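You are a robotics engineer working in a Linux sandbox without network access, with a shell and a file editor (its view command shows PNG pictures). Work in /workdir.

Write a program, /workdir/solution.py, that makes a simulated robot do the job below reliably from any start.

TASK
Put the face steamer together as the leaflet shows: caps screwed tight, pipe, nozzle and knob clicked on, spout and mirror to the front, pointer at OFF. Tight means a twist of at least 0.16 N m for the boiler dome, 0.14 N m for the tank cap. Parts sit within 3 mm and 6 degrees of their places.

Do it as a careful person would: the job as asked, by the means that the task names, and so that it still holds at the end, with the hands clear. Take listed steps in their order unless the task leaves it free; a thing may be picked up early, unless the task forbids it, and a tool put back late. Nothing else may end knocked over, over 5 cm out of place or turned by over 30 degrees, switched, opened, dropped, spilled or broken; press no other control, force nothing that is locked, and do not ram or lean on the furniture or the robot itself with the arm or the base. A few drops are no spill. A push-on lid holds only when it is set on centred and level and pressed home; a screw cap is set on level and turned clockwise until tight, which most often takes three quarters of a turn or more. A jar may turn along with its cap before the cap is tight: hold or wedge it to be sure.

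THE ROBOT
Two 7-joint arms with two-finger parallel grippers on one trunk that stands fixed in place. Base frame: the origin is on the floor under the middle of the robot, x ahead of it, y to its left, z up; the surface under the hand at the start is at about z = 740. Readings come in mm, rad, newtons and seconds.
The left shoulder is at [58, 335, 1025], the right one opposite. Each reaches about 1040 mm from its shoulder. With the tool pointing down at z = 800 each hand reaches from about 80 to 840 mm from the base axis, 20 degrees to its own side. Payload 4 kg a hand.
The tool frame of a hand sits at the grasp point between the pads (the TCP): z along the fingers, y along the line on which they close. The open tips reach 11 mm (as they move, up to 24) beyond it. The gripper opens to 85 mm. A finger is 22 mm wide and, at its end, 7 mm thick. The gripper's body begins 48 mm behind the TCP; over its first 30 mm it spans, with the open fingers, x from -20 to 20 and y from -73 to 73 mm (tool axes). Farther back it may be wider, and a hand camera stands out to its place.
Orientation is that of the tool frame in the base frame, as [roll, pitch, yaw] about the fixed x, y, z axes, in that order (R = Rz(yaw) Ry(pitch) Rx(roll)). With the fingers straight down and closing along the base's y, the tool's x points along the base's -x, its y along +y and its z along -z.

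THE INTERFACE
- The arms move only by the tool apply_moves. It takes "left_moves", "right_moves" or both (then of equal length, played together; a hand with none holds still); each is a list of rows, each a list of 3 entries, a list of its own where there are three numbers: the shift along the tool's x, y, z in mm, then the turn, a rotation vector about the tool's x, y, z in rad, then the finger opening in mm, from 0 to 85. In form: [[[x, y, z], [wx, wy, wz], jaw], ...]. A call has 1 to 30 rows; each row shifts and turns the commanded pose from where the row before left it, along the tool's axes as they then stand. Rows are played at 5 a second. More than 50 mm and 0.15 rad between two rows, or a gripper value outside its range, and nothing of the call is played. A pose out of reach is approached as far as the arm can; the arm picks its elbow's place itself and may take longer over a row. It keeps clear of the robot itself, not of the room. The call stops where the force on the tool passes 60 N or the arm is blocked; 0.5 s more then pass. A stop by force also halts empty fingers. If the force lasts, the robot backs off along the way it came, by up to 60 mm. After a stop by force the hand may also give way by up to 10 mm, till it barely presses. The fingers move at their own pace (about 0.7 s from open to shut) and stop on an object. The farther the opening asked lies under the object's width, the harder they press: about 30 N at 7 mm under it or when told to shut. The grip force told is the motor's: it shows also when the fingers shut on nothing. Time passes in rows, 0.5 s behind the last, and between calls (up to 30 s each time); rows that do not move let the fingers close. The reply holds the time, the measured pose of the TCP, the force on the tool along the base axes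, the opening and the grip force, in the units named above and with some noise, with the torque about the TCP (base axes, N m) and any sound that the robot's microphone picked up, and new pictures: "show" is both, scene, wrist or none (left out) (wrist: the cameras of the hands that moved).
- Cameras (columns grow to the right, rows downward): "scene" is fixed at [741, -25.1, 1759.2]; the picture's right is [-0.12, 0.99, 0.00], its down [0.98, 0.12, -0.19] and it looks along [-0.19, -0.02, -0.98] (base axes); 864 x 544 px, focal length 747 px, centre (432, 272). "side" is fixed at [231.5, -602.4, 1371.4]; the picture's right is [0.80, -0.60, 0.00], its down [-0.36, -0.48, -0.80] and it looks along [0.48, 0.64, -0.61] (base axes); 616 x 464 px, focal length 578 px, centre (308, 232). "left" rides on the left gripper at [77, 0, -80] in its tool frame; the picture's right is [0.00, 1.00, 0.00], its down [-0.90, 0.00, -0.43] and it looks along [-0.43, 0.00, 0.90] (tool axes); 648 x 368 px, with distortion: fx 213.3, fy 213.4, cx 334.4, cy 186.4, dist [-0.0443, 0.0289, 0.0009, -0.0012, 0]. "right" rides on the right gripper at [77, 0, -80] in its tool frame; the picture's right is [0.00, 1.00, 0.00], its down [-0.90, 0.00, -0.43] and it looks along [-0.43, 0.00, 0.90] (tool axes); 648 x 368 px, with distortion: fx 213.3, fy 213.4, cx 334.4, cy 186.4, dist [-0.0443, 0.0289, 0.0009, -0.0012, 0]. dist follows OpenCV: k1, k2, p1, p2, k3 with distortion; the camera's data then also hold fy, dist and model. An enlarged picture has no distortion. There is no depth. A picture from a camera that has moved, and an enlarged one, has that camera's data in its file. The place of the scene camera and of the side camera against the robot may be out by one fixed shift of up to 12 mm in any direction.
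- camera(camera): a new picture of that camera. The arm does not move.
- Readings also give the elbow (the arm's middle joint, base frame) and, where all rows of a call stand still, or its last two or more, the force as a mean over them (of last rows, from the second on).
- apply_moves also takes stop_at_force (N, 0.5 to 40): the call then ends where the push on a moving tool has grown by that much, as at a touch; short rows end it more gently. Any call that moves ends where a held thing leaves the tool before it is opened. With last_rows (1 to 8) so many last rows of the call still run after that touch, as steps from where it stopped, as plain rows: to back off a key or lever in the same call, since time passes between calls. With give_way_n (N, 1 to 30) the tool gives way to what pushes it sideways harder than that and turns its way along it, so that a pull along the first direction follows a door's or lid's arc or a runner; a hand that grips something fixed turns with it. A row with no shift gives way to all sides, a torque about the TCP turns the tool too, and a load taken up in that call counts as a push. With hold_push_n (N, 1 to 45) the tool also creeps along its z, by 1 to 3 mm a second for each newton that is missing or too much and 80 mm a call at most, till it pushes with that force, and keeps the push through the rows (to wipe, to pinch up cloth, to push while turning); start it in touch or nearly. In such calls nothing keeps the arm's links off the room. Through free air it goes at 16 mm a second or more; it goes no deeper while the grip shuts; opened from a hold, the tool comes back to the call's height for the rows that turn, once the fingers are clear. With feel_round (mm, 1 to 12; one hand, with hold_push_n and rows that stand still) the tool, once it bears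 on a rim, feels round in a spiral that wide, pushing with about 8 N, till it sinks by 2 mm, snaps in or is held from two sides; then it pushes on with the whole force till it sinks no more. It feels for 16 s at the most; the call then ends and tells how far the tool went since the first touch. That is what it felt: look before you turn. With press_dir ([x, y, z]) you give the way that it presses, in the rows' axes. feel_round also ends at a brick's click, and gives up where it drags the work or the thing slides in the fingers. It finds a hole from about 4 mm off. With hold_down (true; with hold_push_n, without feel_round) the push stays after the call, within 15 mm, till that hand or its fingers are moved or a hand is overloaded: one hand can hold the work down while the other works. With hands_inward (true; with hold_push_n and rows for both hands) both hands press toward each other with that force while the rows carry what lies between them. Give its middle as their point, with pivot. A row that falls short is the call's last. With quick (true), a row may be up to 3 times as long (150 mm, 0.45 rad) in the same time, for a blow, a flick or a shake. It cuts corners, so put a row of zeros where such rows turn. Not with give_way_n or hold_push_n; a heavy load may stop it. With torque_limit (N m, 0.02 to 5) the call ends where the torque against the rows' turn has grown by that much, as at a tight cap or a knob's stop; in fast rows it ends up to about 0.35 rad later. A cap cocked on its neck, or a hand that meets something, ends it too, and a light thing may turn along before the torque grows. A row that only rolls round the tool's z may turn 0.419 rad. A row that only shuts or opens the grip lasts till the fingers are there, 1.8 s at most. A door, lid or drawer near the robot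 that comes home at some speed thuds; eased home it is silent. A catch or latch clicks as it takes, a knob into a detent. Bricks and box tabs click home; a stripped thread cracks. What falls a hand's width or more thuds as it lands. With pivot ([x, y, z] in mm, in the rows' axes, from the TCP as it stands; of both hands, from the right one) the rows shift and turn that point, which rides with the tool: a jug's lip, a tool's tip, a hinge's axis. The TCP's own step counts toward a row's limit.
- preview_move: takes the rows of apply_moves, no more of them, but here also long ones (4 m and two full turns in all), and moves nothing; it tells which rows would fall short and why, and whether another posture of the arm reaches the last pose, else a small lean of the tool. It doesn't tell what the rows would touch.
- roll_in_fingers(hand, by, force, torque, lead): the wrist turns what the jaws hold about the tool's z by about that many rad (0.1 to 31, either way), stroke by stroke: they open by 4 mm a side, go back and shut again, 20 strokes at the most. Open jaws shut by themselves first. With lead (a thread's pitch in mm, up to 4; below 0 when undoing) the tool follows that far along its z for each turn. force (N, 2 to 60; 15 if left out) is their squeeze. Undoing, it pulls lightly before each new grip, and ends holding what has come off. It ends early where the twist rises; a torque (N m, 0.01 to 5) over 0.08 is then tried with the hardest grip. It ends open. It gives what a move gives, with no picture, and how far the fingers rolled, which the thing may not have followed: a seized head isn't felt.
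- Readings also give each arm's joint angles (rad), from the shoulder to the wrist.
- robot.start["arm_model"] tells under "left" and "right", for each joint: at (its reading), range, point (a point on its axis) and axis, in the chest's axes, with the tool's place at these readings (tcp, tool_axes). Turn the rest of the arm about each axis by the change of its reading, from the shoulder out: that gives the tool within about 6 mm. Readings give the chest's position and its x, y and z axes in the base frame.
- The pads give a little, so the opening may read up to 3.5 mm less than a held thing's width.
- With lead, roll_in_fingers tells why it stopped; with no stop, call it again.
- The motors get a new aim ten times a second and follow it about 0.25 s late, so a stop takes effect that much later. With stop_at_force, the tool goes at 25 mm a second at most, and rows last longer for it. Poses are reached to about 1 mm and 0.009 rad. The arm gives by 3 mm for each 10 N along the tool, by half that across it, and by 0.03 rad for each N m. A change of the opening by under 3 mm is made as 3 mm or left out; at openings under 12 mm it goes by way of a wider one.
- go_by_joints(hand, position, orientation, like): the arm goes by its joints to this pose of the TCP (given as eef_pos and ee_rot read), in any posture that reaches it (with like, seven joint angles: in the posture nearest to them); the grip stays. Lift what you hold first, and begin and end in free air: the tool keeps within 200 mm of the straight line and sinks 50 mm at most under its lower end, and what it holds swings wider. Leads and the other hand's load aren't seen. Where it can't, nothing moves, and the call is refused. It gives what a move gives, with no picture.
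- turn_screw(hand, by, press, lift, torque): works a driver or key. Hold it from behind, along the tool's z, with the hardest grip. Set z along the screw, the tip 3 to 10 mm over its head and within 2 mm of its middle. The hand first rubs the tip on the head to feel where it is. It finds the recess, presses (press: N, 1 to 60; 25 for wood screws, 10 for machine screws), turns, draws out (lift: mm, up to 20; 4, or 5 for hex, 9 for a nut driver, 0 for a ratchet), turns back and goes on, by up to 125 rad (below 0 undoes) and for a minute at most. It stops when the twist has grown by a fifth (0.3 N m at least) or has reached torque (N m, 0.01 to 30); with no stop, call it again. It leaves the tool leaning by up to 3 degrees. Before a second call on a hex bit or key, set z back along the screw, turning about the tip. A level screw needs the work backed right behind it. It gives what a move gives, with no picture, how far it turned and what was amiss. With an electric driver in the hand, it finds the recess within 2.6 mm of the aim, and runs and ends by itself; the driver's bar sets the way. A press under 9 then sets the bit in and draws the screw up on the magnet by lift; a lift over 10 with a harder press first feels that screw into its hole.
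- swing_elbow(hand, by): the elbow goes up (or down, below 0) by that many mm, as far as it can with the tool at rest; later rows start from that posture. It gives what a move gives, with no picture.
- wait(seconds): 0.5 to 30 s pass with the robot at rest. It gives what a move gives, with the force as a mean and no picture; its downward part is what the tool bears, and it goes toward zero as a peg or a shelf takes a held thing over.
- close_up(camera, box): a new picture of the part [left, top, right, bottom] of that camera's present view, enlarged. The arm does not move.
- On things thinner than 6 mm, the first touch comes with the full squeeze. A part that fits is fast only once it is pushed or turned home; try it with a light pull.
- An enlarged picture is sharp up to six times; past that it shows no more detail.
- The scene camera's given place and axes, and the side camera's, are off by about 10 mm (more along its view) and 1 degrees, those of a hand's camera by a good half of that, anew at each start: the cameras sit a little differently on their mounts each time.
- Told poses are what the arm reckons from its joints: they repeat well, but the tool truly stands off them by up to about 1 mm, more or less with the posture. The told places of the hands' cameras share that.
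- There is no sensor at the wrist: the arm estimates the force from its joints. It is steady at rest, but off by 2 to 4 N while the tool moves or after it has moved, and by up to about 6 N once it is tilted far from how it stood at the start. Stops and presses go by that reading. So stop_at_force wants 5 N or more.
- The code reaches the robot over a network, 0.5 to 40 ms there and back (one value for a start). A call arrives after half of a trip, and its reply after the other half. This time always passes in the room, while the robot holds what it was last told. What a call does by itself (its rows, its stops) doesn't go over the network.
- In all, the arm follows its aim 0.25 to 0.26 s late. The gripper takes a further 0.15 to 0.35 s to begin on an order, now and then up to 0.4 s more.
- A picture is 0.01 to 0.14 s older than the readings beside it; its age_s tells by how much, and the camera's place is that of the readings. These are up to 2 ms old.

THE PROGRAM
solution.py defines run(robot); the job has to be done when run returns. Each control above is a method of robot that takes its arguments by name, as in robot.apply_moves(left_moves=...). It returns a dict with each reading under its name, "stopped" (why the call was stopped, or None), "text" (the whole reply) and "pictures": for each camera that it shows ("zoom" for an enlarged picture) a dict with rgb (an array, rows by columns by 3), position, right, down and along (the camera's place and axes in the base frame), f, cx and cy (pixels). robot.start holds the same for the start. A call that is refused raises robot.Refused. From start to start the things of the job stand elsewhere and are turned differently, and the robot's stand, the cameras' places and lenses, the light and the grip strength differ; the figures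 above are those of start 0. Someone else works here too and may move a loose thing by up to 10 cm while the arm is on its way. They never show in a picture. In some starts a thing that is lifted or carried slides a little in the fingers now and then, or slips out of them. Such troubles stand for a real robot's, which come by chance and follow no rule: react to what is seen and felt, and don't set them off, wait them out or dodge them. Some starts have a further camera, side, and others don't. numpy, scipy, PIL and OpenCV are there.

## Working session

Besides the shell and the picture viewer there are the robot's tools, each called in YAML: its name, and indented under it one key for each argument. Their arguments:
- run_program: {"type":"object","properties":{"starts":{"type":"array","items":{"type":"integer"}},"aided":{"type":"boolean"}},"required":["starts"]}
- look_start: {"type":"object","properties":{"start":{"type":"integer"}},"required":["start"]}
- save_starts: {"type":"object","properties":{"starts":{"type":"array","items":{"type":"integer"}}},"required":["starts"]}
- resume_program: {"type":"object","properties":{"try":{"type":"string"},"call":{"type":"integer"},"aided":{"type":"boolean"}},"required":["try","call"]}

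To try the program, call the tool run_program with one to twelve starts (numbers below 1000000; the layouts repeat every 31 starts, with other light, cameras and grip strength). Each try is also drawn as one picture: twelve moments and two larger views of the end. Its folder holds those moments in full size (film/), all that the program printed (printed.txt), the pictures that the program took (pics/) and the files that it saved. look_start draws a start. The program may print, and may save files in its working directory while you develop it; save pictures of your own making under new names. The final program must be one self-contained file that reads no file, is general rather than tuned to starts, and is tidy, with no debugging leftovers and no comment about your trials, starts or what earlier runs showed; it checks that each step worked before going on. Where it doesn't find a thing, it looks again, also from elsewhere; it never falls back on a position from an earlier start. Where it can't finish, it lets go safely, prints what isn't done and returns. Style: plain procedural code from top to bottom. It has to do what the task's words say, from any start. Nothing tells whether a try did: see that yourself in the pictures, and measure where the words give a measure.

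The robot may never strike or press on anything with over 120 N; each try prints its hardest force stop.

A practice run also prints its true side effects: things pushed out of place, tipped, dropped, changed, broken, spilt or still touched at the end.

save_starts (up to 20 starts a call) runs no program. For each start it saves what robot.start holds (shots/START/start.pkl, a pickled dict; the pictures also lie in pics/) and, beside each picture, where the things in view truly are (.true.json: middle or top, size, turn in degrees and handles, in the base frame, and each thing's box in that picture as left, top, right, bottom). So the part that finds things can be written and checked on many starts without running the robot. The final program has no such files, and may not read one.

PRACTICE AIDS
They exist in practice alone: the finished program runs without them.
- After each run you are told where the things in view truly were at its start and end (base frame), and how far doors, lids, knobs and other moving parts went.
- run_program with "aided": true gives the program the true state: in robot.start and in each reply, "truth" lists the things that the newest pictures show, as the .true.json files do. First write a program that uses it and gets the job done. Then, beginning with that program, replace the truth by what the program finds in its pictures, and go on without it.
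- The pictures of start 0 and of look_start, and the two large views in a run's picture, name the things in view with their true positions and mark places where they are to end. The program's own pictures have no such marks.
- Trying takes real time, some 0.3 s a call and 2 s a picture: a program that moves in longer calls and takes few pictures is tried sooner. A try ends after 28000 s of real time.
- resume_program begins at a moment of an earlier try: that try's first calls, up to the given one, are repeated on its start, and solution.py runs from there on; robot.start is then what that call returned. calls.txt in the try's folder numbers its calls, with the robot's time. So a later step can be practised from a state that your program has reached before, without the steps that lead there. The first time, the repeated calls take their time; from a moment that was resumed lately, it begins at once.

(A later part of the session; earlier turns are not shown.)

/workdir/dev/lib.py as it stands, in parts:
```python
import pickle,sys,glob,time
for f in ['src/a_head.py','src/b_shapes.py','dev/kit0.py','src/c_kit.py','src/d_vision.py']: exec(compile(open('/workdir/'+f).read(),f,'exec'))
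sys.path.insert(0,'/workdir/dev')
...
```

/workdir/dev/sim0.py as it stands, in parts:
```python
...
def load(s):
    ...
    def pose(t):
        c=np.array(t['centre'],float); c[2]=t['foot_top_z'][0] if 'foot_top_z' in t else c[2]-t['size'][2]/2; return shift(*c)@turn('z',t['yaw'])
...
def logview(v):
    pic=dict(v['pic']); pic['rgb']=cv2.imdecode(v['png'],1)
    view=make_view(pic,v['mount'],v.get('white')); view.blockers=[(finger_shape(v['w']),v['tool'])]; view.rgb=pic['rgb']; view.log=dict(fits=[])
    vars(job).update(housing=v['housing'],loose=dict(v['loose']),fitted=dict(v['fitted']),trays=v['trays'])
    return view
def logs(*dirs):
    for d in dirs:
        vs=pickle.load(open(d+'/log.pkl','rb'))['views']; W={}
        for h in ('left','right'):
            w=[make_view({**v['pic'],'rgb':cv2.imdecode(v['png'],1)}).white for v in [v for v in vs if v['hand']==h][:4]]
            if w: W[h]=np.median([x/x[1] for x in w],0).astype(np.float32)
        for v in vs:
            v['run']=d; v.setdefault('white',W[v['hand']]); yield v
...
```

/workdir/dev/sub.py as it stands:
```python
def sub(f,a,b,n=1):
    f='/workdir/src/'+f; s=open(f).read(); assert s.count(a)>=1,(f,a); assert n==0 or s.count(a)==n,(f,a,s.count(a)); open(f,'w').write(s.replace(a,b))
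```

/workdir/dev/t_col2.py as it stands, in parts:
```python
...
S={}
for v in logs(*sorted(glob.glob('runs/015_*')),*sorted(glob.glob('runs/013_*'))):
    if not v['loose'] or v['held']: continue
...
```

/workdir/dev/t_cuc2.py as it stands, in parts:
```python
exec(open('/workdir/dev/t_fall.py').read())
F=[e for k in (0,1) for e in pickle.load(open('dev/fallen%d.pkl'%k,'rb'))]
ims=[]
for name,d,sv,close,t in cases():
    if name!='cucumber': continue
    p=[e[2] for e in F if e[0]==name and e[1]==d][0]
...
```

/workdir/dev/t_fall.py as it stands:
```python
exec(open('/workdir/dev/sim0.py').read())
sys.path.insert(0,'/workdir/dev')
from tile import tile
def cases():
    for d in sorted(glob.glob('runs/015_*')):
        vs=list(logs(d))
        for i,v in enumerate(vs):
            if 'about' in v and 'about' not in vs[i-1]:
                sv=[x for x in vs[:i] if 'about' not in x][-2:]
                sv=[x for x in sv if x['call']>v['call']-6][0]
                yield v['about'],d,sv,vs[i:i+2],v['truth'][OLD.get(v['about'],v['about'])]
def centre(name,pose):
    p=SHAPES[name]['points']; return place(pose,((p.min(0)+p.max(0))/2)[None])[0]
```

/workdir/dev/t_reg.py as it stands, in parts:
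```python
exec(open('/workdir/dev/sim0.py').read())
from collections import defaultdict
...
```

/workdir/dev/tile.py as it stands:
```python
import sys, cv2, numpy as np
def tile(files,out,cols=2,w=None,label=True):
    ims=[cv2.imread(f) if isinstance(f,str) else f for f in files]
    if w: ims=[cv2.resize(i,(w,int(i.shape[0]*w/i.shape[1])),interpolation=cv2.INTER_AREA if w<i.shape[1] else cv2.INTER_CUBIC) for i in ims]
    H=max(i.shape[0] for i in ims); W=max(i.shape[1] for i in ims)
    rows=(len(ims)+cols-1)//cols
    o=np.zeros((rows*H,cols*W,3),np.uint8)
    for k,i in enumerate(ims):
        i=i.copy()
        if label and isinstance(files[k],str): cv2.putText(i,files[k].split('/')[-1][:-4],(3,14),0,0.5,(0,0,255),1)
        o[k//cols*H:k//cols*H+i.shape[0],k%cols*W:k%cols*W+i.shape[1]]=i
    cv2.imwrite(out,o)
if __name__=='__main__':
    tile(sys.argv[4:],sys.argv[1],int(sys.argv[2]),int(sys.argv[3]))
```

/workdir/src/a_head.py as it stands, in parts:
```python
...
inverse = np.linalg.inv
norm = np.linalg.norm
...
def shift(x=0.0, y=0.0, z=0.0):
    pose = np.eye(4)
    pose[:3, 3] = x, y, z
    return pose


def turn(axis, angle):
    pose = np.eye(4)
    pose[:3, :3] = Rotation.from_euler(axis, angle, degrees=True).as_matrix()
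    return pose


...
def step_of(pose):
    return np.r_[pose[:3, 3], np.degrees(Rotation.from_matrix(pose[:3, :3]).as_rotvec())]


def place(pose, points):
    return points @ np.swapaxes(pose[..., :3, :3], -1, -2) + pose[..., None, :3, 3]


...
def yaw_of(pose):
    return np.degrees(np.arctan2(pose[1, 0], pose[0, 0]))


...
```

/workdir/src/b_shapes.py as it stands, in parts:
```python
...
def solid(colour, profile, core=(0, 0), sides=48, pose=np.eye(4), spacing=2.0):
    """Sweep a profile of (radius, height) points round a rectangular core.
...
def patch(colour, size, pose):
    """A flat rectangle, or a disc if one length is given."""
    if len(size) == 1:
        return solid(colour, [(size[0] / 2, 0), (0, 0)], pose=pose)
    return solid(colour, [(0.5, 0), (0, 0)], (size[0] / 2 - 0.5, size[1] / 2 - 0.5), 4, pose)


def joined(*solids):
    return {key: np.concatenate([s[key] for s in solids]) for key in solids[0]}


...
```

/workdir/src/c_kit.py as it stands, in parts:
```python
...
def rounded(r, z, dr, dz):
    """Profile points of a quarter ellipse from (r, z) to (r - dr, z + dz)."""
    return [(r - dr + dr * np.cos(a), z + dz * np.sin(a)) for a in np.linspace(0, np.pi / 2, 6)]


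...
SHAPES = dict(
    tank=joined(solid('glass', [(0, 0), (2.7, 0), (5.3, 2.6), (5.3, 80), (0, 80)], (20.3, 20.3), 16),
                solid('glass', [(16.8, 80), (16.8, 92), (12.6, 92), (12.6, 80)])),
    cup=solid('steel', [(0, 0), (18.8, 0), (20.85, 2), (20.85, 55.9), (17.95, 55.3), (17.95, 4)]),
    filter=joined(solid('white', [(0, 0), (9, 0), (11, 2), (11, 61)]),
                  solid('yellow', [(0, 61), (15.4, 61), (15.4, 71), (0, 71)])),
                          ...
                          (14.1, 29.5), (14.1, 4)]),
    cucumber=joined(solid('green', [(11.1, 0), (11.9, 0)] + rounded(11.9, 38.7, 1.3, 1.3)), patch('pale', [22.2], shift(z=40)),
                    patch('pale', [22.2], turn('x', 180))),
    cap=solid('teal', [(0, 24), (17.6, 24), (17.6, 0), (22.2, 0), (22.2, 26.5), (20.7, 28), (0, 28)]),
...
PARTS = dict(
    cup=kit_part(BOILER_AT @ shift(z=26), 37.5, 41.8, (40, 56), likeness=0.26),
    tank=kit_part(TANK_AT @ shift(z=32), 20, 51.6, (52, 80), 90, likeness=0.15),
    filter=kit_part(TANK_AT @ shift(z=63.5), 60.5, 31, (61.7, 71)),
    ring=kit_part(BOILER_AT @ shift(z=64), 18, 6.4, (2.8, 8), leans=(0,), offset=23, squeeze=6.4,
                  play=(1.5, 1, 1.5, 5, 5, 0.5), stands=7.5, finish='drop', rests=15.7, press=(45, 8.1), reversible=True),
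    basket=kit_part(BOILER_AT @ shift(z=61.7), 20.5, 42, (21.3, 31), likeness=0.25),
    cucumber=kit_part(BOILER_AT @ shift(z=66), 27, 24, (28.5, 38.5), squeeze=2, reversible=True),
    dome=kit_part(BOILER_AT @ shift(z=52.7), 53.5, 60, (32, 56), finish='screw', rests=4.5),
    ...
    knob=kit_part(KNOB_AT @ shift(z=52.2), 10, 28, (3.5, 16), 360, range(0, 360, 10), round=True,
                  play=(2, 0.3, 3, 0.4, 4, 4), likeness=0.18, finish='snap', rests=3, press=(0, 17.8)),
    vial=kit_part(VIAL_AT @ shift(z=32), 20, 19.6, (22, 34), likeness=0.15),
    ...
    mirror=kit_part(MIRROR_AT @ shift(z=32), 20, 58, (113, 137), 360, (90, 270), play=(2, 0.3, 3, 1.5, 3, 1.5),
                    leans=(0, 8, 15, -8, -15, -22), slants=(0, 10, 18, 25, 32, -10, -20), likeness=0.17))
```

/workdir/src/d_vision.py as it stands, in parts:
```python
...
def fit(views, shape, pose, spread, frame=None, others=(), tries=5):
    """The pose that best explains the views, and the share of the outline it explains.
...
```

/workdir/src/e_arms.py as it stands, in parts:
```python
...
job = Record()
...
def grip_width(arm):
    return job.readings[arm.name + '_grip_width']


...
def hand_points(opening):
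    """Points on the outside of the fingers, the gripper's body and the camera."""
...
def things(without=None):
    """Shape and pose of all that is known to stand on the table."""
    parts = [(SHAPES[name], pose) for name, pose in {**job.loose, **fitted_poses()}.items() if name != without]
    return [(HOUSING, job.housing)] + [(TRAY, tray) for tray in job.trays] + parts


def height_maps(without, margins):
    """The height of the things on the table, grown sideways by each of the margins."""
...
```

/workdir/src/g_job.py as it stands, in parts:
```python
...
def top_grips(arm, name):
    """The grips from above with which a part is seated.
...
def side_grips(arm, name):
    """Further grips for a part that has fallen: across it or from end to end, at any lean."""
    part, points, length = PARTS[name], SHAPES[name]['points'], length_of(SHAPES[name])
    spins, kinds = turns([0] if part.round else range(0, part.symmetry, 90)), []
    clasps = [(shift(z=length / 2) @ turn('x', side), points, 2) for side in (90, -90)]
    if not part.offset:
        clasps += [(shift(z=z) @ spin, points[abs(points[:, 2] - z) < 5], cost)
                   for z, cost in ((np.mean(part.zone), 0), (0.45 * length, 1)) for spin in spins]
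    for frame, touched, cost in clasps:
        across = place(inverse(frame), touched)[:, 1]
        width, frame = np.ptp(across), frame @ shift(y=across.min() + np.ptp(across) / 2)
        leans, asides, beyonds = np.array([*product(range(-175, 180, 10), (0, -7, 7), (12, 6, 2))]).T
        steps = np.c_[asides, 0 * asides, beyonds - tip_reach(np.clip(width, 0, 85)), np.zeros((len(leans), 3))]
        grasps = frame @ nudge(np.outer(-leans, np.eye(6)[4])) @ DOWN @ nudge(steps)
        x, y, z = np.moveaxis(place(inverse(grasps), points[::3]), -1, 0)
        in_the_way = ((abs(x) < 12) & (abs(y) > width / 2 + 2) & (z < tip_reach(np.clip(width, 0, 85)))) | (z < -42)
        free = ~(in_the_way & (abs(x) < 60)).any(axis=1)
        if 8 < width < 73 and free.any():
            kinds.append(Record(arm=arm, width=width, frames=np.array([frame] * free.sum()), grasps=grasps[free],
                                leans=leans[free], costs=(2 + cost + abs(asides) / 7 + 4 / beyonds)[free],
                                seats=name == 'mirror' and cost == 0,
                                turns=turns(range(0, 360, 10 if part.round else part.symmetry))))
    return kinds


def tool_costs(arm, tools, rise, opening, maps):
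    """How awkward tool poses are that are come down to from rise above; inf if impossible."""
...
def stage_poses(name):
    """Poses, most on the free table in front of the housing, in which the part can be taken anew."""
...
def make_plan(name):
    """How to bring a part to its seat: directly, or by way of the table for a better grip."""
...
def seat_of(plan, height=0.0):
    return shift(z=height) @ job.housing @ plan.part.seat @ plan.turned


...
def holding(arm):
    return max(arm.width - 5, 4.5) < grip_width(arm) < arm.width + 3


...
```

View /workdir/dev/t2.png

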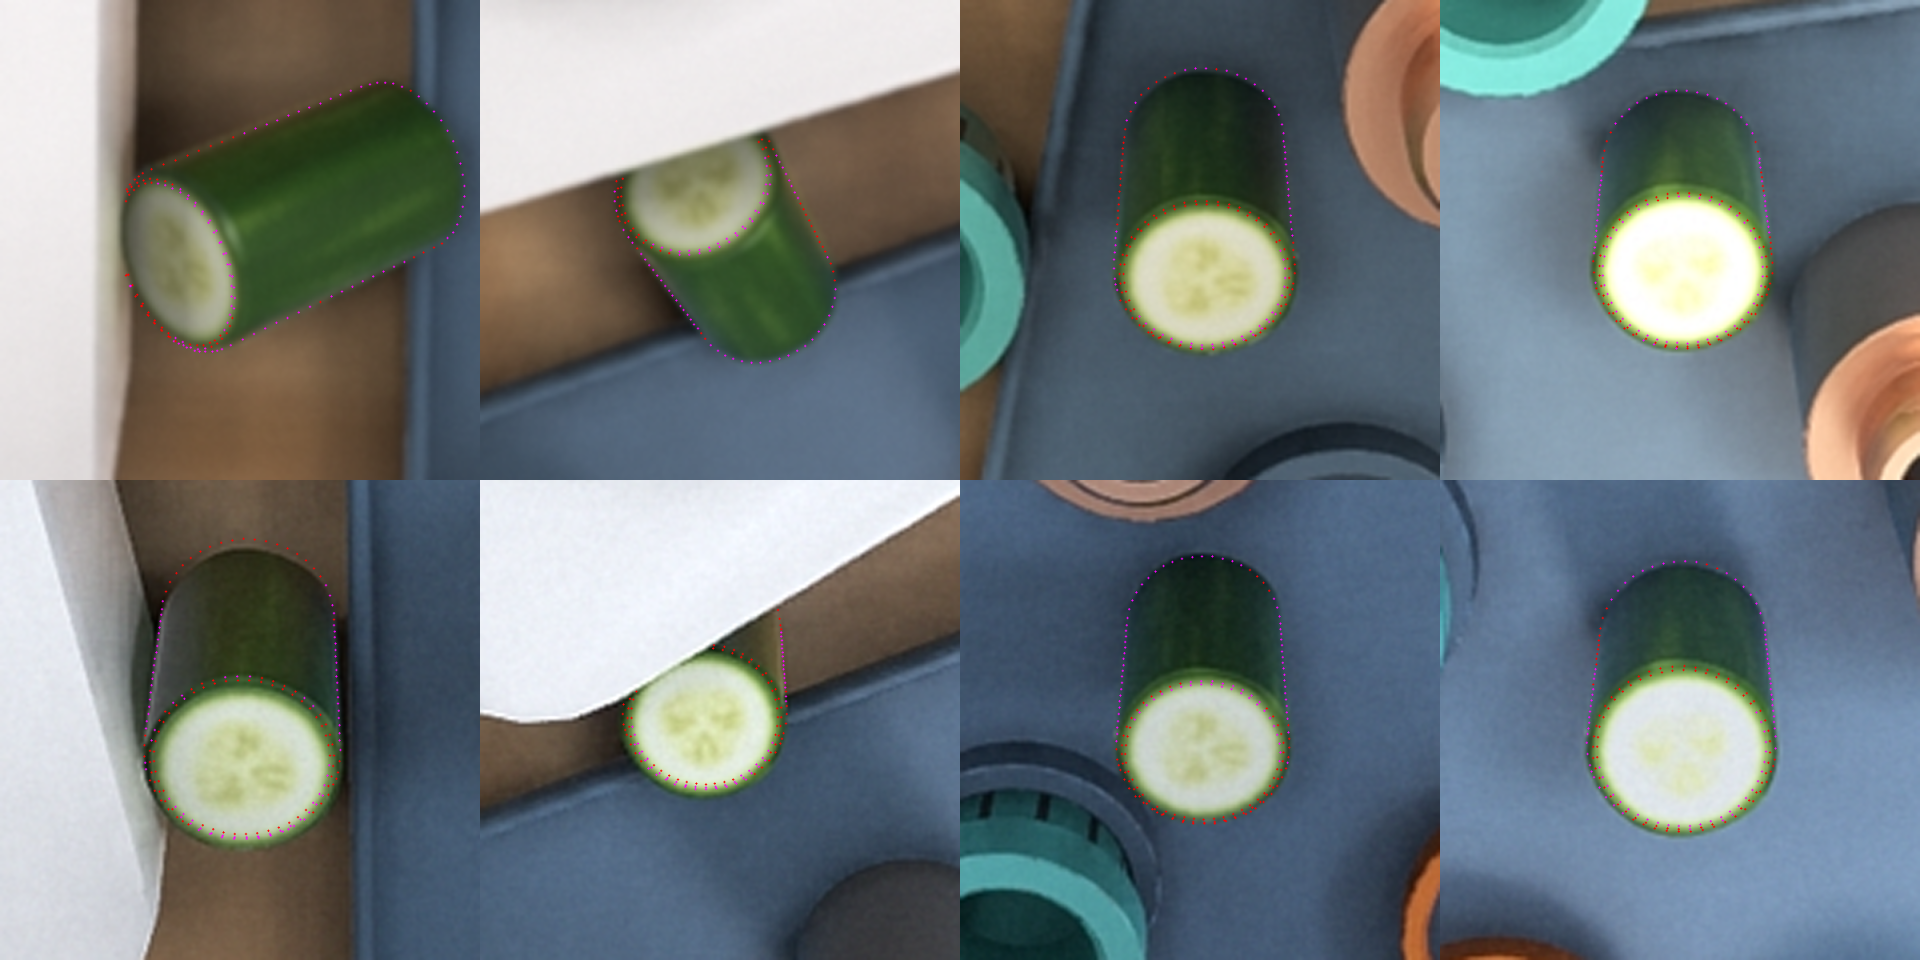

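```bash
cd /workdir && cat > dev/t_cuc3.py <<'E'
exec(open('/workdir/dev/t_fall.py').read())
V=[]
for v in logs(*glob.glob('runs/013_*'),*glob.glob('runs/015_start3[1359]')):
    f=[f for f in v['fits'] if f[0]=='cucumber' and f[2]>.25]
    if f:
        view=logview(v); p=f[0][1]; res=view.f/norm(view.pose[:3,3]-p[:3,3])
        if res>1.5: V.append((view,p,things('cucumber'),bool(v['held'])))
print(len(V),sum(v[3] for v in V))
for R in (11.7,11.9):
  for r in (9.8,10.1,10.4,10.7):
    for h in (40,):
        sh=joined(solid('green',[(r,0),(R-.5,.3),(R,1.3),(R,h-1.3),(R-.5,h-.3),(r,h)]),patch('pale',[2*r],shift(z=h)),patch('pale',[2*r],turn('x',180)))
        q=np.array([(fit([v],sh,p,[1,1,1,1,1,1],None,o,2)[1],held) for v,p,o,held in V])
        print(R,r,h,np.percentile(q[q[:,1]==0,0],[0,10,50]),np.percentile(q[q[:,1]==1,0],[0,10,50]))
q=np.array([(fit([v],SHAPES['cucumber'],p,[1,1,1,1,1,1],None,o,2)[1],held) for v,p,o,held in V]);print(np.percentile(q[q[:,1]==0,0],[0,10,50]),np.percentile(q[q[:,1]==1,0],[0,10,50]))
E
export OMP_NUM_THREADS=1; python3 dev/t_cuc3.py | cut -c1-250
```

```text
18 6
11.7 9.8 40 [0.55 0.57 0.62] [0.5  0.52 0.56]
11.7 10.1 40 [0.57 0.6  0.65] [0.46 0.47 0.52]
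11.7 10.4 40 [0.41 0.5  0.59] [0.43 0.44 0.48]
11.7 10.7 40 [0.45 0.48 0.53] [0.52 0.53 0.54]
11.9 9.8 40 [0.5  0.55 0.6 ] [0.53 0.54 0.57]
11.9 10.1 40 [0.57 0.63 0.69] [0.49 0.49 0.53]
11.9 10.4 40 [0.4  0.53 0.61] [0.45 0.45 0.5 ]
11.9 10.7 40 [0.45 0.48 0.51] [0.45 0.46 0.49]
[0.35 0.39 0.44] [0.44 0.46 0.49]
```

```bash
cd /workdir && cat > /tmp/e5.py <<'E'
exec(open('dev/sub.py').read())
sub('c_kit.py', """    cucumber=joined(solid('green', [(11.1, 0), (11.9, 0)] + rounded(11.9, 38.7, 1.3, 1.3)), patch('pale', [22.2], shift(z=40)),
                    patch('pale', [22.2], turn('x', 180))),""", """    cucumber=joined(solid('green', [(10, 0), (11.4, 0.3), (11.9, 1.3), (11.9, 38.7), (11.4, 39.7), (10, 40)]),
                    patch('pale', [20], shift(z=40)), patch('pale', [20], turn('x', 180))),""")
sub('c_kit.py', "squeeze=2, reversible=True", "squeeze=2, likeness=0.17, reversible=True")
sub('c_kit.py', "likeness=0.18, finish='snap'", "likeness=0.16, finish='snap'")
sub('c_kit.py', "(40, 56), likeness=0.26)", "(40, 56), likeness=0.24)")
E
python3 /tmp/e5.py
cat > dev/t_fplan.py <<'E'
exec(open('/workdir/dev/sim0.py').read())
F=sorted([e for k in (0,1) for e in pickle.load(open('dev/fallen%d.pkl'%k,'rb'))],key=lambda e:e[:2])
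def debug(*a): print('  ',d[-2:],*a[1:],'%.1fs'%(time.time()-t0),flush=True)
import os
part=int(os.environ.get('PART',0)); parts=int(os.environ.get('PARTS',1))
for name,d,p,housing,loose,trays in F[part::parts]:
    if sys.argv[1:] and name not in sys.argv[1:]: continue
    load(0); order=list(PARTS); before=order[:order.index(name)]
    vars(job).update(housing=housing,trays=trays,loose={n:q for n,q in loose.items() if n not in before},fitted={n:PARTS[n].seat for n in before})
    job.loose[name]=p
    for k in range(4):
        t0=time.time()
        try: plan=make_plan(name)
        except Unfinished as e: break
        if plan.backwards: job.loose[name]=seat_of(plan)
        elif plan.stage is None: break
        else: job.loose[name]=plan.stage
E
export OMP_NUM_THREADS=1 OPENBLAS_NUM_THREADS=1; (PART=0 PARTS=2 python3 dev/t_fplan.py > /tmp/o0 2>&1 & PART=1 PARTS=2 python3 dev/t_fplan.py > /tmp/o1 2>&1; wait); cat /tmp/o0 /tmp/o1 | sort -s -k2,2 -k1,1
```

```text
   37 basket left cost 7.4 w 42.0 lean 30 tilt 41->0 tool 10/-9->-30/0 wind 8->93 bend 85->41   0.1s
   38 basket left cost 16.6 w 42.0 lean -85 tilt 79->90 tool 6/-10->-5/10 wind 68->124 bend 62->57 staged  6.1s
   38 basket right cost 5.1 w 42.0 lean 30 tilt 90->0 tool 59/-10->-30/0 wind 24->63 bend 60->40   0.0s
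   31 battery right cost 13.4 w 45.4 lean 35 tilt 91->0 tool 56/0->-35/0 wind 36->136 bend 80->64 staged  1.2s
   31 battery right cost 1.0 w 45.6 lean 0 tilt 0->0 tool 0/0->0/0 wind 95->30 bend 44->61   0.0s
   35 battery right cost 19.7 w 45.4 lean 45 tilt 89->0 tool 44/-0->-45/0 wind 6->149 bend 39->61 staged  1.1s
   35 battery right cost 1.8 w 45.6 lean 0 tilt 0->0 tool 0/0->0/0 wind 84->12 bend 37->59   0.0s
   36 battery right cost 13.1 w 45.4 lean 25 tilt 89->0 tool 64/-2->-25/0 wind 48->119 bend 82->44 staged  1.1s
   36 battery right cost 0.7 w 45.6 lean 0 tilt 0->0 tool 0/0->0/0 wind 73->21 bend 44->66   0.0s
   38 battery right cost 4.4 w 45.6 lean 15 tilt 58->0 tool 42/-10->-15/0 wind 27->56 bend 38->43   0.0s
   33 cap left cost 1.0 w 44.6 lean 0 tilt 7->0 tool 6/4->0/0 wind 88->40 bend 76->76   0.1s
   36 cap left cost 2.6 w 44.6 lean 15 tilt 0->0 tool -15/-0->-15/0 wind 74->46 bend 66->62   0.1s
   31 cucumber left cost 11.9 w 23.8 lean -55 tilt 46->0 tool 9/2->55/0 wind 99->31 bend 60->82 staged  5.7s
   31 cucumber left cost 0.0 w 24.0 lean 0 tilt 0->0 tool 0/0->0/0 wind 41->43 bend 40->75   0.1s
   33 cucumber left cost 1.5 w 24.0 lean 0 tilt 5->0 tool 3/4->0/0 wind 124->41 bend 59->65   0.1s
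   35 cucumber left cost 12.2 w 23.8 lean -35 tilt 2->0 tool 35/-2->35/0 wind 70->44 bend 44->84 staged  6.3s
   35 cucumber left cost 0.7 w 24.0 lean 0 tilt 0->0 tool 0/0->0/0 wind 39->39 bend 51->79   0.1s
   39 cucumber left cost 0.6 w 24.0 lean 0 tilt 1->0 tool 0/-1->0/0 wind 44->45 bend 67->78   0.0s
   33 cup left cost 5.1 w 41.8 lean 30 tilt 72->0 tool 39/-16->-30/0 wind 17->100 bend 57->40   0.1s
   35 cup right cost 1.8 w 41.8 lean 0 tilt 14->0 tool 14/2->0/0 wind 107->40 bend 59->77   0.1s
   38 cup left cost 4.3 w 41.8 lean 30 tilt 71->0 tool 39/-16->-30/0 wind 29->80 bend 55->41   0.0s
   36 dome left cost 15.4 w 60.0 lean -55 tilt 90->0 tool -28/35->55/0 wind 163->33 bend 50->84 staged  2.1s
   36 dome left cost 0.1 w 60.0 lean 0 tilt 0->0 tool 0/0->0/0 wind 41->60 bend 41->70   0.1s
   31 filter right cost 4.5 w 31.0 lean -22 tilt 24->0 tool -2/-2->22/0 wind 123->90 bend 72->72   0.0s
   33 filter right cost 13.9 w 30.8 lean 75 tilt 86->90 tool 11/-2->15/-0 wind 47->77 bend 77->35 staged  5.6s
   33 filter right cost 4.9 w 31.0 lean 30 tilt 90->0 tool 59/-10->-30/0 wind 36->70 bend 72->35   0.0s
   39 filter right cost 13.0 w 30.8 lean -65 tilt 84->0 tool -18/-19->65/0 wind 59->40 bend 34->87 staged  5.9s
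   39 filter right cost 1.8 w 31.0 lean 15 tilt 0->0 tool -15/0->-15/0 wind 55->41 bend 36->63   0.1s
   36 knob right cost 6.9 w 28.0 lean -12 tilt 1->0 tool 12/-1->12/0 wind 124->168 bend 57->50   0.1s
   37 knob right cost 11.0 w 28.0 lean -12 tilt 1->0 tool 12/0->12/0 wind 68->33 bend 69->48 staged  6.1s
   37 knob left cost 2.0 w 28.0 lean 0 tilt 0->0 tool 0/0->0/0 wind 128->22 bend 35->54   0.1s
   31 mirror left cost inf w 58.0 lean 0 tilt 94->94 tool -86/-0->-86/-0 wind 250->250 bend 102->102 staged  0.6s
   33 mirror left cost inf w 58.0 lean 0 tilt 86->0 tool -86/-0->0/0 wind 208->24 bend 76->82   0.7s
   35 mirror right cost 17.8 w 9.4 lean 75 tilt 79->90 tool 4/0->15/-0 wind 81->59 bend 73->40 staged  0.7s
   35 mirror right cost 8.2 w 9.4 lean -55 tilt 90->0 tool -35/0->55/0 wind 216->71 bend 56->85   0.7s
   36 mirror left cost inf w 58.0 lean 0 tilt 94->94 tool 85/-1->85/-1 wind 71->71 bend 112->112 staged  0.6s
   37 mirror left cost inf w 58.0 lean 0 tilt 85->0 tool 1/85->0/0 wind 163->31 bend 46->89   0.7s
   38 mirror left cost inf w 58.0 lean 0 tilt 98->98 tool 82/-2->82/-2 wind 69->69 bend 104->104 staged  0.7s
   39 mirror left cost inf w 58.0 lean 0 tilt 89->89 tool -89/1->-89/1 wind 248->248 bend 117->117 staged  0.7s
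   33 nozzle left cost 20.0 w 62.0 lean -45 tilt 93->0 tool -47/-3->45/0 wind 180->22 bend 37->54 staged  2.0s
   33 nozzle left cost 1.3 w 42.0 lean 0 tilt 0->0 tool 0/0->0/0 wind 35->45 bend 30->74   0.1s
   37 nozzle left cost 24.2 w 62.0 lean -125 tilt 92->90 tool 32/10->35/0 wind 90->40 bend 54->45 staged  2.0s
   37 nozzle left cost 14.7 w 62.0 lean -55 tilt 90->0 tool -35/0->55/0 wind 144->29 bend 67->75 staged  1.8s
   37 nozzle left cost 3.1 w 42.0 lean 0 tilt 0->0 tool 0/0->0/0 wind 170->21 bend 36->78   0.1s
   35 pipe right cost 20.8 w 39.6 lean 75 tilt 90->90 tool 12/32->15/-0 wind 12->64 bend 76->38 staged  6.1s
   35 pipe right cost 4.8 w 39.8 lean 30 tilt 90->0 tool 59/-10->-30/0 wind 35->61 bend 78->37   0.0s
   38 pipe left cost 19.0 w 39.6 lean -65 tilt 90->0 tool -25/-3->65/0 wind 5->29 bend 31->88 staged  5.7s
   38 pipe left cost 1.6 w 39.8 lean 8 tilt 0->0 tool -8/0->-8/0 wind 82->36 bend 35->72   0.1s
   39 pipe right cost 12.0 w 39.6 lean 35 tilt 90->0 tool 55/-4->-35/0 wind 68->125 bend 37->47 staged  5.6s
   39 pipe left cost 0.8 w 39.8 lean 0 tilt 0->0 tool 0/0->0/0 wind 43->45 bend 37->83   0.1s
   37 ring left cost inf w 6.4 lean 0 tilt 60->0 tool -1/60->0/0 wind 36->47 bend 127->62   3.5s
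   38 ring left cost inf w 6.4 lean 0 tilt 57->0 tool 2/57->0/0 wind 54->62 bend 138->74   3.5s
   31 tank right cost 13.6 w 51.2 lean 55 tilt 90->0 tool 35/-0->-55/0 wind 42->192 bend 88->53 staged  0.4s
   31 tank right cost 0.6 w 51.6 lean 0 tilt 0->0 tool 0/0->0/0 wind 45->27 bend 47->76   0.0s
   33 tank left cost 11.6 w 51.2 lean -55 tilt 91->0 tool -36/-1->55/0 wind 113->26 bend 40->78 staged  0.4s
   33 tank left cost 0.7 w 51.6 lean 0 tilt 0->0 tool 0/0->0/0 wind 81->30 bend 37->72   0.0s
   35 tank right cost 1.3 w 51.6 lean 0 tilt 12->0 tool 4/-12->0/0 wind 62->101 bend 81->73   0.0s
   37 tank right cost 3.0 w 51.6 lean 8 tilt 72->0 tool 64/-6->-8/0 wind 31->30 bend 83->52   0.0s
   39 tank right cost 4.5 w 51.6 lean 22 tilt 90->0 tool 68/-0->-22/0 wind 26->50 bend 73->47   0.0s
   31 vial right cost 25.2 w 48.0 lean -175 tilt 91->90 tool 36/-1->35/0 wind 60->40 bend 49->70 staged  5.3s
   31 vial left cost 5.6 w 19.6 lean 30 tilt 90->0 tool 60/-0->-30/0 wind 24->97 bend 72->39   0.1s
   33 vial right cost 11.6 w 19.4 lean -35 tilt 12->0 tool 23/0->35/0 wind 78->42 bend 40->66 staged  5.3s
   33 vial right cost 0.0 w 19.6 lean 0 tilt 0->0 tool 0/0->0/0 wind 41->40 bend 42->63   0.1s
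   36 vial right cost 16.4 w 48.0 lean -175 tilt 92->90 tool 27/-2->35/0 wind 59->39 bend 75->70 staged  5.5s
   36 vial left cost 5.6 w 19.6 lean 30 tilt 90->0 tool 60/0->-30/0 wind 25->97 bend 72->37   0.0s
```

```bash
cd /workdir && cat > /tmp/e6.py <<'E'
exec(open('dev/sub.py').read())
sub('g_job.py', '''    clasps = [(shift(z=length / 2) @ turn('x', side), points, 2) for side in (90, -90)]
    if not part.offset:
        clasps += [(shift(z=z) @ spin, points[abs(points[:, 2] - z) < 5], cost)
                   for z, cost in ((np.mean(part.zone), 0), (0.45 * length, 1)) for spin in spins]
    for frame, touched, cost in clasps:
        across = place(inverse(frame), touched)[:, 1]
''', '''    clasps = [(shift(z=length / 2) @ turn('x', side), 2) for side in (90, -90)]
    clasps += [(shift(z=0.45 * length) @ spin, 1) for spin in spins]
    clasps += [(shift(z=np.mean(part.zone)) @ turn('y', slant) @ spin, 0) for spin in spins for slant in part.slants]
    for frame, cost in clasps:
        _, across, along = place(inverse(frame), points).T
        across = across if cost == 2 else across[abs(along) < 5]
''')
sub('c_kit.py', "slants=(0, 10, 18, 25, 32, -10, -20)", "slants=(0, 10, 18, 25, 32, -10, -20, -32)")
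sub('g_job.py', '''    return max(arm.width - 5, 4.5) < grip_width(arm) < arm.width + 3''', '''    return job.readings[arm.name + '_grip_force'] > 1.5 and max(arm.width - 7, 4.5) < grip_width(arm) < arm.width + 3''')
E
python3 /tmp/e6.py; export OMP_NUM_THREADS=1 OPENBLAS_NUM_THREADS=1; python3 dev/t_fplan.py mirror ring; grep -h "grip .*" runs/01[35]*/printed.txt | awk '{print $4,$5}' | sort -n | awk '$1>22 && $1<25' | tr '\n' ';'
```

```text
   31 mirror left cost inf w 58.0 lean 0 tilt 94->94 tool -86/-0->-86/-0 wind 250->250 bend 102->102 staged  2.7s
   33 mirror left cost inf w 58.0 lean 0 tilt 86->0 tool -86/-0->0/0 wind 208->24 bend 76->82   2.6s
   35 mirror right cost 17.7 w 9.4 lean 45 tilt 79->90 tool 9/0->20/-0 wind 77->52 bend 75->43 staged  3.5s
   35 mirror right cost 8.1 w 9.4 lean -25 tilt 90->0 tool -40/0->50/0 wind 213->74 bend 60->84   4.2s
   36 mirror right cost 28.2 w 9.5 lean -135 tilt 94->90 tool 41/1->45/0 wind 81->17 bend 40->43 staged  2.9s
   36 mirror left cost 14.6 w 58.1 lean 25 tilt 90->0 tool 65/-0->-23/25 wind 19->49 bend 74->79   4.3s
   37 mirror left cost inf w 58.0 lean 0 tilt 85->0 tool 1/85->0/0 wind 163->31 bend 46->89   3.7s
   38 mirror left cost inf w 58.0 lean 0 tilt 98->98 tool 82/-2->82/-2 wind 69->69 bend 104->104 staged  3.0s
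   39 mirror left cost inf w 58.0 lean 0 tilt 89->89 tool -89/1->-89/1 wind 248->248 bend 117->117 staged  4.6s
   37 ring left cost 12.7 w 51.0 lean -45 tilt 60->0 tool -15/-1->45/0 wind 133->32 bend 79->72 staged  8.8s
   37 ring left cost 0.5 w 6.4 lean 0 tilt 0->0 tool 0/0->0/0 wind 36->47 bend 34->62   0.0s
   38 ring left cost 14.0 w 51.0 lean -65 tilt 57->0 tool 8/2->65/0 wind 143->28 bend 59->86 staged  10.3s
   38 ring left cost 0.4 w 6.4 lean 0 tilt 0->0 tool 0/0->0/0 wind 45->62 bend 36->74   0.0s
23.10 10.30;23.20 8.20;23.50 3.50;23.70 4.30;23.70 4.90;23.70 5.10;23.90 4.70;23.90 4.90;23.90 5.40;
```

```bash
cd /workdir && cat > /tmp/e7.py <<'E'
exec(open('dev/sub.py').read())
sub('g_job.py', '''    return job.readings[arm.name + '_grip_force'] > 1.5 and max(arm.width - 7, 4.5) < grip_width(arm) < arm.width + 3''', '''    resisted = job.readings[arm.name + '_grip_force'] > 1.5 or grip_width(arm) > arm.opening + 0.9
    return resisted and max(arm.width - 7, 4.5) < grip_width(arm) < arm.width + 3''')
E
python3 /tmp/e7.py; cat > dev/t_mir.py <<'E'
exec(open('/workdir/dev/sim0.py').read())
F=sorted([e for k in (0,1) for e in pickle.load(open('dev/fallen%d.pkl'%k,'rb'))],key=lambda e:e[:2])
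for name,d,p,housing,loose,trays in F:
    if name!='mirror': continue
    load(0); order=list(PARTS); before=order[:order.index(name)]
    vars(job).update(housing=housing,trays=trays,loose={},fitted={n:PARTS[n].seat for n in before})
    job.loose[name]=p; maps=height_maps(name,(2,5,10)); job.far_edge = max(place(pose, shape['points'])[:, 0].max() for shape, pose in things())
    print(d,step_of(housing),'part',p[:3,3],p[:3,2],p[:3,1])
    seat=housing@PARTS[name].seat
    for arm in job.arms:
        kinds=top_grips(arm,name)+side_grips(arm,name)
        for label,pose in (('src',p),('seat',seat),('back',seat@turn('z',180))):
            out=[]
            for k in kinds:
                if label!='src' and not k.seats: continue
                c=tool_costs(arm,pose@k.grasps,45,k.width+8,maps)
                ok=np.isfinite(c)
                if k is kinds[0]: out.append('top:'+' '.join('%d/%d/%d:%.0f'%(yaw_of(f),np.degrees(np.arcsin(f[0,2])),l,x) for f,l,x in sorted(zip(k.frames[ok],k.leans[ok],c[ok]),key=lambda e:e[2])[:5])+' n=%d'%ok.sum())
                elif ok.any() and k.width>50: out.append('%d/%d:[%d..%d]'%(np.degrees(np.arctan2(-k.frames[0][0,1],abs(k.frames[0][1,1])+1e-6)),np.degrees(np.arcsin(k.frames[0][0,2])),k.leans[ok].min(),k.leans[ok].max()))
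                elif ok.any() and label=='src': out.append('w%.0f'%k.width)
            print('  ',arm.name,label,' '.join(out)[:330])
E
export OMP_NUM_THREADS=1 OPENBLAS_NUM_THREADS=1; python3 dev/t_mir.py | head -36
```

```text
runs/015_start31 [642.16  15.86 740.07  -0.    -0.   -91.36] part [ 722.97 -170.87  754.92] [ 0.29  0.95 -0.07] [0.03 0.07 1.  ]
   left src top: n=0
   left seat top:89/18/15:5 -90/25/-22:7 89/10/15:9 -90/18/-15:9 89/-19/0:10 n=11 89/0:[15..15] 89/10:[15..25] 89/18:[15..35] 89/25:[25..45] 89/32:[25..45] 89/-10:[5..5] 89/-19:[5..5] 89/-32:[-5..5] -89/0:[-15..-15] -89/10:[-25..-15] -89/18:[-35..-15] -89/25:[-35..-25] -89/32:[-35..-25] -89/-10:[-5..-5] -89/-19:[-5..-5] -89/-32:[-5..5]
   left back top:89/-19/-22:7 -90/-10/15:9 -90/18/0:10 89/-32/-22:11 -90/25/0:11 n=10 89/0:[-15..-15] 89/10:[-5..-5] 89/18:[-5..-5] 89/25:[-5..5] 89/32:[-5..5] 89/-10:[-25..-15] 89/-19:[-35..-15] 89/-32:[-35..-25] -89/0:[15..15] -89/10:[5..5] -89/18:[5..5] -89/25:[-5..5] -89/32:[-5..5] -89/-10:[15..25] -89/-19:[15..35] -89/-32:[25..45]
   right src top: n=0 w10
   right seat top:89/18/15:1 89/18/8:1 89/10/8:2 89/25/8:3 89/18/0:3 n=27 89/0:[15..15] 89/10:[5..25] 89/18:[5..35] 89/25:[-5..25] 89/32:[-5..15] -89/0:[-15..-15] -89/10:[-25..-5] -89/18:[-35..-5] -89/25:[-25..5] -89/32:[-25..5]
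   right back top:-90/-19/15:2 -90/-19/8:2 -90/-10/8:2 -90/-19/0:4 -90/-32/0:6 n=20 89/0:[-15..-15] 89/-10:[-25..-5] 89/-19:[-25..-5] 89/-32:[-25..5] -89/0:[15..15] -89/-10:[5..25] -89/-19:[5..25] -89/-32:[-5..15]
runs/015_start33 [593.06  50.23 739.75  -0.    -0.   -91.94] part [ 694.14 -217.68  746.11] [-0.17  0.98  0.06] [ 0.01 -0.06  1.  ]
   left src top: n=0 w10 -89/0:[65..75] -89/10:[75..75] -89/18:[75..75] -89/25:[75..75] -89/32:[75..75] -89/-10:[65..75] -89/-19:[65..65]
   left seat top:89/18/15:0 89/18/8:1 89/10/8:2 89/25/15:2 89/0/0:2 n=34 89/0:[-5..15] 89/10:[5..25] 89/18:[5..35] 89/25:[5..45] 89/32:[15..45] 89/-10:[-5..5] 89/-19:[-15..5] 89/-32:[-15..-5] -89/0:[-15..5] -89/10:[-25..-5] -89/18:[-25..-5] -89/25:[-35..-5] -89/32:[-35..-15] -89/-10:[-5..5] -89/-19:[-5..15] -89/-32:[-5..15]
   left back top:-90/-10/8:2 -90/-19/15:2 -90/0/0:2 -90/-19/8:3 -90/-32/15:3 n=35 89/0:[-15..5] 89/10:[-5..5] 89/18:[-5..5] 89/25:[-5..15] 89/32:[-5..15] 89/-10:[-25..-5] 89/-19:[-35..-5] 89/-32:[-35..-15] -89/0:[-5..15] -89/10:[-5..5] -89/18:[-5..5] -89/25:[-15..5] -89/32:[-15..-5] -89/-10:[5..25] -89/-19:[5..35] -89/-32:[15..45]
   right src top: n=0 w10 w10 89/0:[-135..-105] 89/10:[-135..-105] 89/18:[-125..-105] 89/25:[-115..-105] 89/32:[-115..-105] 89/-10:[-135..-65] 89/-19:[-135..-75] 89/-32:[-135..-75] -89/0:[125..125] -89/10:[125..125] -89/18:[115..125] -89/25:[105..115] -89/32:[95..105] -89/-10:[125..125]
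   right seat top:89/18/15:1 89/18/8:1 89/18/0:1 89/10/0:1 89/10/8:2 n=35 89/0:[5..15] 89/10:[5..25] 89/18:[-5..35] 89/25:[-5..25] 89/32:[-15..25] -89/0:[-15..-5] -89/10:[-25..-5] -89/18:[-25..5] -89/25:[-25..5] -89/32:[-25..15]
   right back top:-90/-10/0:1 -90/-10/8:2 -90/-19/15:2 -90/-19/8:2 -90/-19/0:2 n=26 89/0:[-15..-5] 89/-10:[-25..-5] 89/-19:[-25..5] 89/-32:[-25..15] -89/0:[5..15] -89/-10:[5..25] -89/-19:[-5..25] -89/-32:[-15..25]
runs/015_start35 [645.24 -47.86 739.71   0.     0.   -80.33] part [ 729.44 -175.54  749.  ] [ 0.15 -0.97  0.19] [-0.99 -0.16 -0.01]
   left src top: n=0
   left seat top:89/-32/-8:4 -90/-32/8:8 89/-32/0:9 89/-19/0:9 -90/-32/0:12 n=6 89/0:[15..15] 89/10:[25..25] 89/18:[35..35] 89/25:[35..45] 89/32:[45..45] 89/-19:[5..5] 89/-32:[-5..5] -89/0:[-15..-15] -89/10:[-25..-25] -89/18:[-35..-35] -89/25:[-35..-35] -89/32:[-45..-45] -89/-19:[-5..-5] -89/-32:[-5..5]
   left back top:-90/32/-8:4 89/32/8:8 -90/25/0:9 -90/32/0:9 -90/18/0:11 n=8 89/0:[-15..-15] 89/18:[-5..-5] 89/25:[-5..5] 89/32:[-5..5] 89/-10:[-25..-25] 89/-19:[-35..-35] 89/-32:[-45..-45] -89/0:[15..15] -89/18:[5..5] -89/25:[-5..5] -89/32:[-5..5] -89/-10:[25..25] -89/-19:[35..35] -89/-32:[45..45]
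   right src top: n=0 w9 w9 w9 w9 w9 w9 w9 w9
   right seat top:-90/18/-15:3 -90/18/-8:4 89/10/8:4 89/18/8:4 89/18/15:5 n=22 89/0:[5..15] 89/10:[5..25] 89/18:[5..25] 89/25:[5..5] -89/0:[-15..-5] -89/10:[-25..-5] -89/18:[-35..-5] -89/25:[-35..-5] -89/32:[-45..-5]
   right back top:-90/-10/8:4 89/-19/-22:5 89/-19/-15:5 89/-19/-8:5 89/-10/-8:5 n=16 89/0:[-15..-5] 89/-10:[-25..-5] 89/-19:[-35..-5] 89/-32:[-45..-5] -89/0:[5..15] -89/-10:[5..25] -89/-19:[5..15]
runs/015_start36 [648.16  47.62 739.72   0.     0.   -81.57] part [ 750.91 -160.63  756.44] [ 0.47  0.88 -0.08] [-0.02 -0.08 -1.  ]
   left src top: n=0
   left seat top:89/-32/-8:5 89/18/15:6 -90/-32/8:7 -90/25/-22:8 89/-19/-8:8 n=16 89/0:[5..15] 89/10:[15..25] 89/18:[15..35] 89/25:[25..45] 89/32:[25..45] 89/-10:[5..5] 89/-19:[-5..5] 89/-32:[-5..5] -89/0:[-15..-5] -89/10:[-25..-15] -89/18:[-35..-15] -89/25:[-35..-25] -89/32:[-35..-25] -89/-10:[-5..-5] -89/-19:[-5..5] -89/-32:[-5..5]
   left back top:-90/25/-8:3 -90/32/-8:5 89/25/8:6 89/32/8:7 89/-19/-22:7 n=15 89/0:[-15..-5] 89/10:[-5..-5] 89/18:[-5..5] 89/25:[-5..5] 89/32:[-5..5] 89/-10:[-25..-15] 89/-19:[-35..-15] 89/-32:[-35..-25] -89/0:[5..15] -89/10:[5..5] -89/18:[-5..5] -89/25:[-5..5] -89/32:[-5..5] -89/-10:[15..25] -89/-19:[15..35] -89/-32:[25..45]
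   right src top: n=0 w10
   right seat top:89/18/15:1 89/18/8:2 -90/18/-15:4 -90/18/-8:5 89/25/8:5 n=17 89/0:[15..15] 89/10:[15..25] 89/18:[5..35] 89/25:[5..25] 89/32:[5..15] -89/0:[-15..-15] -89/10:[-25..-15] -89/18:[-35..-5] -89/25:[-25..-5] -89/32:[-35..-5]
   right back top:-90/-19/15:3 -90/-19/8:4 89/-19/-15:5 89/-19/-22:5 89/-32/-22:5 n=12 89/0:[-15..-15] 89/-10:[-25..-15] 89/-19:[-35..-5] 89/-32:[-35..-5] -89/0:[15..15] -89/-10:[15..25] -89/-19:[5..35] -89/-32:[5..15]
runs/015_start37 [590.08 -12.23 739.86   0.     0.   -89.54] part [ 745.51 -636.97  757.91] [-0.08  0.99  0.09] [-1.   -0.08 -0.01]
   left src top: n=0
   left seat top:89/18/15:1 89/-19/-8:2 89/10/8:3 -90/-19/8:5 -90/18/-15:5 n=25 89/0:[5..15] 89/10:[5..25] 89/18:[15..35] 89/25:[15..45] 89/32:[25..45] 89/-10:[-5..5] 89/-19:[-5..5] 89/-32:[-15..5] -89/0:[-15..-5] -89/10:[-25..-5] -89/18:[-35..-15] -89/25:[-35..-15] -89/32:[-35..-25] -89/-10:[-5..5] -89/-19:[-5..5] -89/-32:[-5..15]
   left back top:-90/18/-8:2 -90/25/-8:2 -90/-19/15:3 -90/-10/8:3 89/25/8:5 n=26 89/0:[-15..-5] 89/10:[-5..5] 89/18:[-5..5] 89/25:[-5..15] 89/32:[-5..15] 89/-10:[-25..-5] 89/-19:[-35..-15] 89/-32:[-35..-25] -89/0:[5..15] -89/10:[-5..5] -89/18:[-5..5] -89/25:[-15..5] -89/32:[-15..5] -89/-10:[5..25] -89/-19:[15..35] -89/-32:[25..45]
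   right src top: n=0
   right seat top:89/10/0:1 89/18/15:1 89/18/8:1 89/18/0:1 89/10/8:2 n=39 89/0:[-5..15] 89/10:[-5..25] 89/18:[-5..25] 89/25:[-15..25] 89/32:[-15..5] 89/-10:[5..5] -89/0:[-15..5] -89/10:[-25..5] -89/18:[-25..5] -89/25:[-25..15] -89/32:[-25..15] -89/-10:[-5..-5]
   right back top:-90/-10/0:1 -90/-19/-8:2 -90/-10/8:2 -90/0/0:3 -90/-19/15:3 n=28 89/0:[-15..5] 89/10:[-5..-5] 89/-10:[-25..5] 89/-19:[-25..5] 89/-32:[-25..15] -89/0:[-5..15] -89/10:[5..5] -89/-10:[-5..25] -89/-19:[-5..25] -89/-32:[-15..5]
runs/015_start38 [ 663.44    0.22  739.64   -0.     -0.   -101.89] part [ 722.8  -263.23  765.51] [ 0.43  0.9  -0.13] [-0.03 -0.14 -0.99]Exception ignored on flushing sys.stdout:
BrokenPipeError: [Errno 32] Broken pipe
```

```bash
cd /workdir && cat > dev/t_mir.py <<'E'
exec(open('/workdir/dev/sim0.py').read())
F=sorted([e for k in (0,1) for e in pickle.load(open('dev/fallen%d.pkl'%k,'rb'))],key=lambda e:e[:2])
for name,d,p,housing,loose,trays in F:
    if name!='mirror' or d[-2:]!='33': continue
    load(0); order=list(PARTS); before=order[:order.index(name)]
    vars(job).update(housing=housing,trays=trays,loose={},fitted={n:PARTS[n].seat for n in before})
    job.loose[name]=p; maps=height_maps(name,(2,5,10)); job.far_edge = max(place(pose, shape['points'])[:, 0].max() for shape, pose in things())
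    for arm in job.arms:
        kinds=side_grips(arm,name)
        for pose in stage_poses(name)[1:]:
            if abs(pose[2,1])<.9: continue
            out=[]
            for k in kinds:
                if not k.seats or k.width<50: continue
                c=tool_costs(arm,pose@k.grasps,45,k.width+8,maps)
                ok=np.isfinite(c)&(k.leans>0)&(k.leans<60)
                if ok.any(): out.append('%d/%d:%d'%(np.degrees(np.arctan2(-k.frames[0][0,1],abs(k.frames[0][1,1])+1e-6)),np.degrees(np.arcsin(k.frames[0][0,2])),k.leans[ok].min()))
            if out: print(arm.name,pose[:3,2],pose[2,1].round(),pose[2,3].round(1),' '.join(out)[:200])
    k=[k for k in kinds if k.seats and k.width>50][0]; pose=[q for q in stage_poses(name) if q[2,1]<-.9][0]
    for g,l in zip(k.grasps,k.leans):
        if l==35: t=pose@g; P=place(t,hand_points(66)); print(t[2],P[:,2].min(),hand_points(66)[P[:,2].argmin()])
E
export OMP_NUM_THREADS=1 OPENBLAS_NUM_THREADS=1; python3 dev/t_mir.py | head -56
```

```text
left [ 0.5  -0.87  0.  ] 1.0 744.4 -89/10:45 -89/18:45 -89/25:45 -89/32:45
left [ 0.5  -0.87  0.  ] -1.0 745.0 89/-10:45 89/-19:45 89/-32:45
left [ 0.87 -0.5   0.  ] 1.0 744.4 -89/0:45 -89/10:55 -89/18:55 -89/25:55 -89/32:55 -89/-10:45
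left [ 0.87 -0.5   0.  ] -1.0 745.0 89/0:45 89/10:45 89/18:45 89/-10:55 89/-19:55 89/-32:55
left [ 1. -0.  0.] 1.0 744.4 -89/-10:55 -89/-19:55 -89/-32:45
left [ 1. -0.  0.] -1.0 745.0 89/10:55 89/18:55 89/25:55 89/32:45
left [0.87 0.5  0.  ] 1.0 744.4 -89/0:55 -89/10:35 -89/18:35 -89/25:25 -89/32:25
left [0.87 0.5  0.  ] -1.0 745.0 89/0:55 89/-10:35 89/-19:35 89/-32:25
left [0.5  0.87 0.  ] 1.0 744.4 -89/0:25 -89/10:25 -89/18:25 -89/25:25 -89/32:45 -89/-10:25 -89/-19:25 -89/-32:35
left [0.5  0.87 0.  ] -1.0 745.0 89/0:25 89/10:25 89/18:25 89/25:35 89/32:35 89/-10:25 89/-19:25 89/-32:45
left [0. 1. 0.] 1.0 744.4 -89/0:45 -89/-10:25 -89/-19:25 -89/-32:25
left [0. 1. 0.] -1.0 745.0 89/0:45 89/10:25 89/18:25 89/25:25 89/32:25
left [-0.5   0.87  0.  ] 1.0 744.4 -89/-32:55
left [-0.5   0.87  0.  ] -1.0 745.0 89/32:55
right [ 0. -1.  0.] 1.0 744.4 -89/0:45 -89/10:25 -89/18:25 -89/25:25 -89/32:25 -89/-10:45 -89/-19:55
right [ 0. -1.  0.] -1.0 745.0 89/0:45 89/10:45 89/18:55 89/-10:25 89/-19:25 89/-32:25
right [ 0.5  -0.87  0.  ] 1.0 744.4 -89/0:25 -89/10:25 -89/18:35 -89/25:35 -89/32:35 -89/-10:25 -89/-19:25 -89/-32:35
right [ 0.5  -0.87  0.  ] -1.0 745.0 89/0:25 89/10:25 89/18:25 89/25:25 89/32:35 89/-10:25 89/-19:35 89/-32:35
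right [ 0.87 -0.5   0.  ] 1.0 744.4 -89/0:45 -89/10:55 -89/18:55 -89/25:55 -89/32:55 -89/-10:45 -89/-19:45 -89/-32:35
right [ 0.87 -0.5   0.  ] -1.0 745.0 89/0:45 89/10:45 89/18:45 89/25:35 89/32:35 89/-10:55 89/-19:55 89/-32:55
right [ 1. -0.  0.] 1.0 744.4 -89/-10:55 -89/-19:55 -89/-32:45
right [ 1. -0.  0.] -1.0 745.0 89/10:55 89/18:55 89/25:55 89/32:45
right [0.5  0.87 0.  ] 1.0 744.4 -89/-32:55
right [0.5  0.87 0.  ] -1.0 745.0 89/32:55
right [-0.5  -0.87  0.  ] 1.0 744.4 -89/18:55 -89/25:55 -89/32:45
right [-0.5  -0.87  0.  ] -1.0 745.0 89/-19:55 89/-32:45
[  0.82  -0.    -0.57 749.49] 731.9236607141372 [-9.   34.   17.76]
[  0.82  -0.    -0.57 752.93] 735.3651193322435 [-9.   34.   17.76]
[  0.82  -0.    -0.57 755.22] 737.6594250776477 [-9.   34.   17.76]
[  0.82  -0.    -0.57 743.75] 726.1895964041142 [-9.   34.   17.76]
[  0.82  -0.    -0.57 747.19] 729.6310550222206 [-9.   34.   17.76]
[  0.82  -0.    -0.57 749.49] 731.9253607676247 [-9.   34.   17.76]
[  0.82  -0.    -0.57 755.22] 737.6577250241602 [-9.   34.   17.76]
[  0.82  -0.    -0.57 758.66] 741.0991836422664 [-9.   34.   17.76]
[  0.82  -0.    -0.57 760.96] 743.3934893876707 [-9.   34.   17.76]
```

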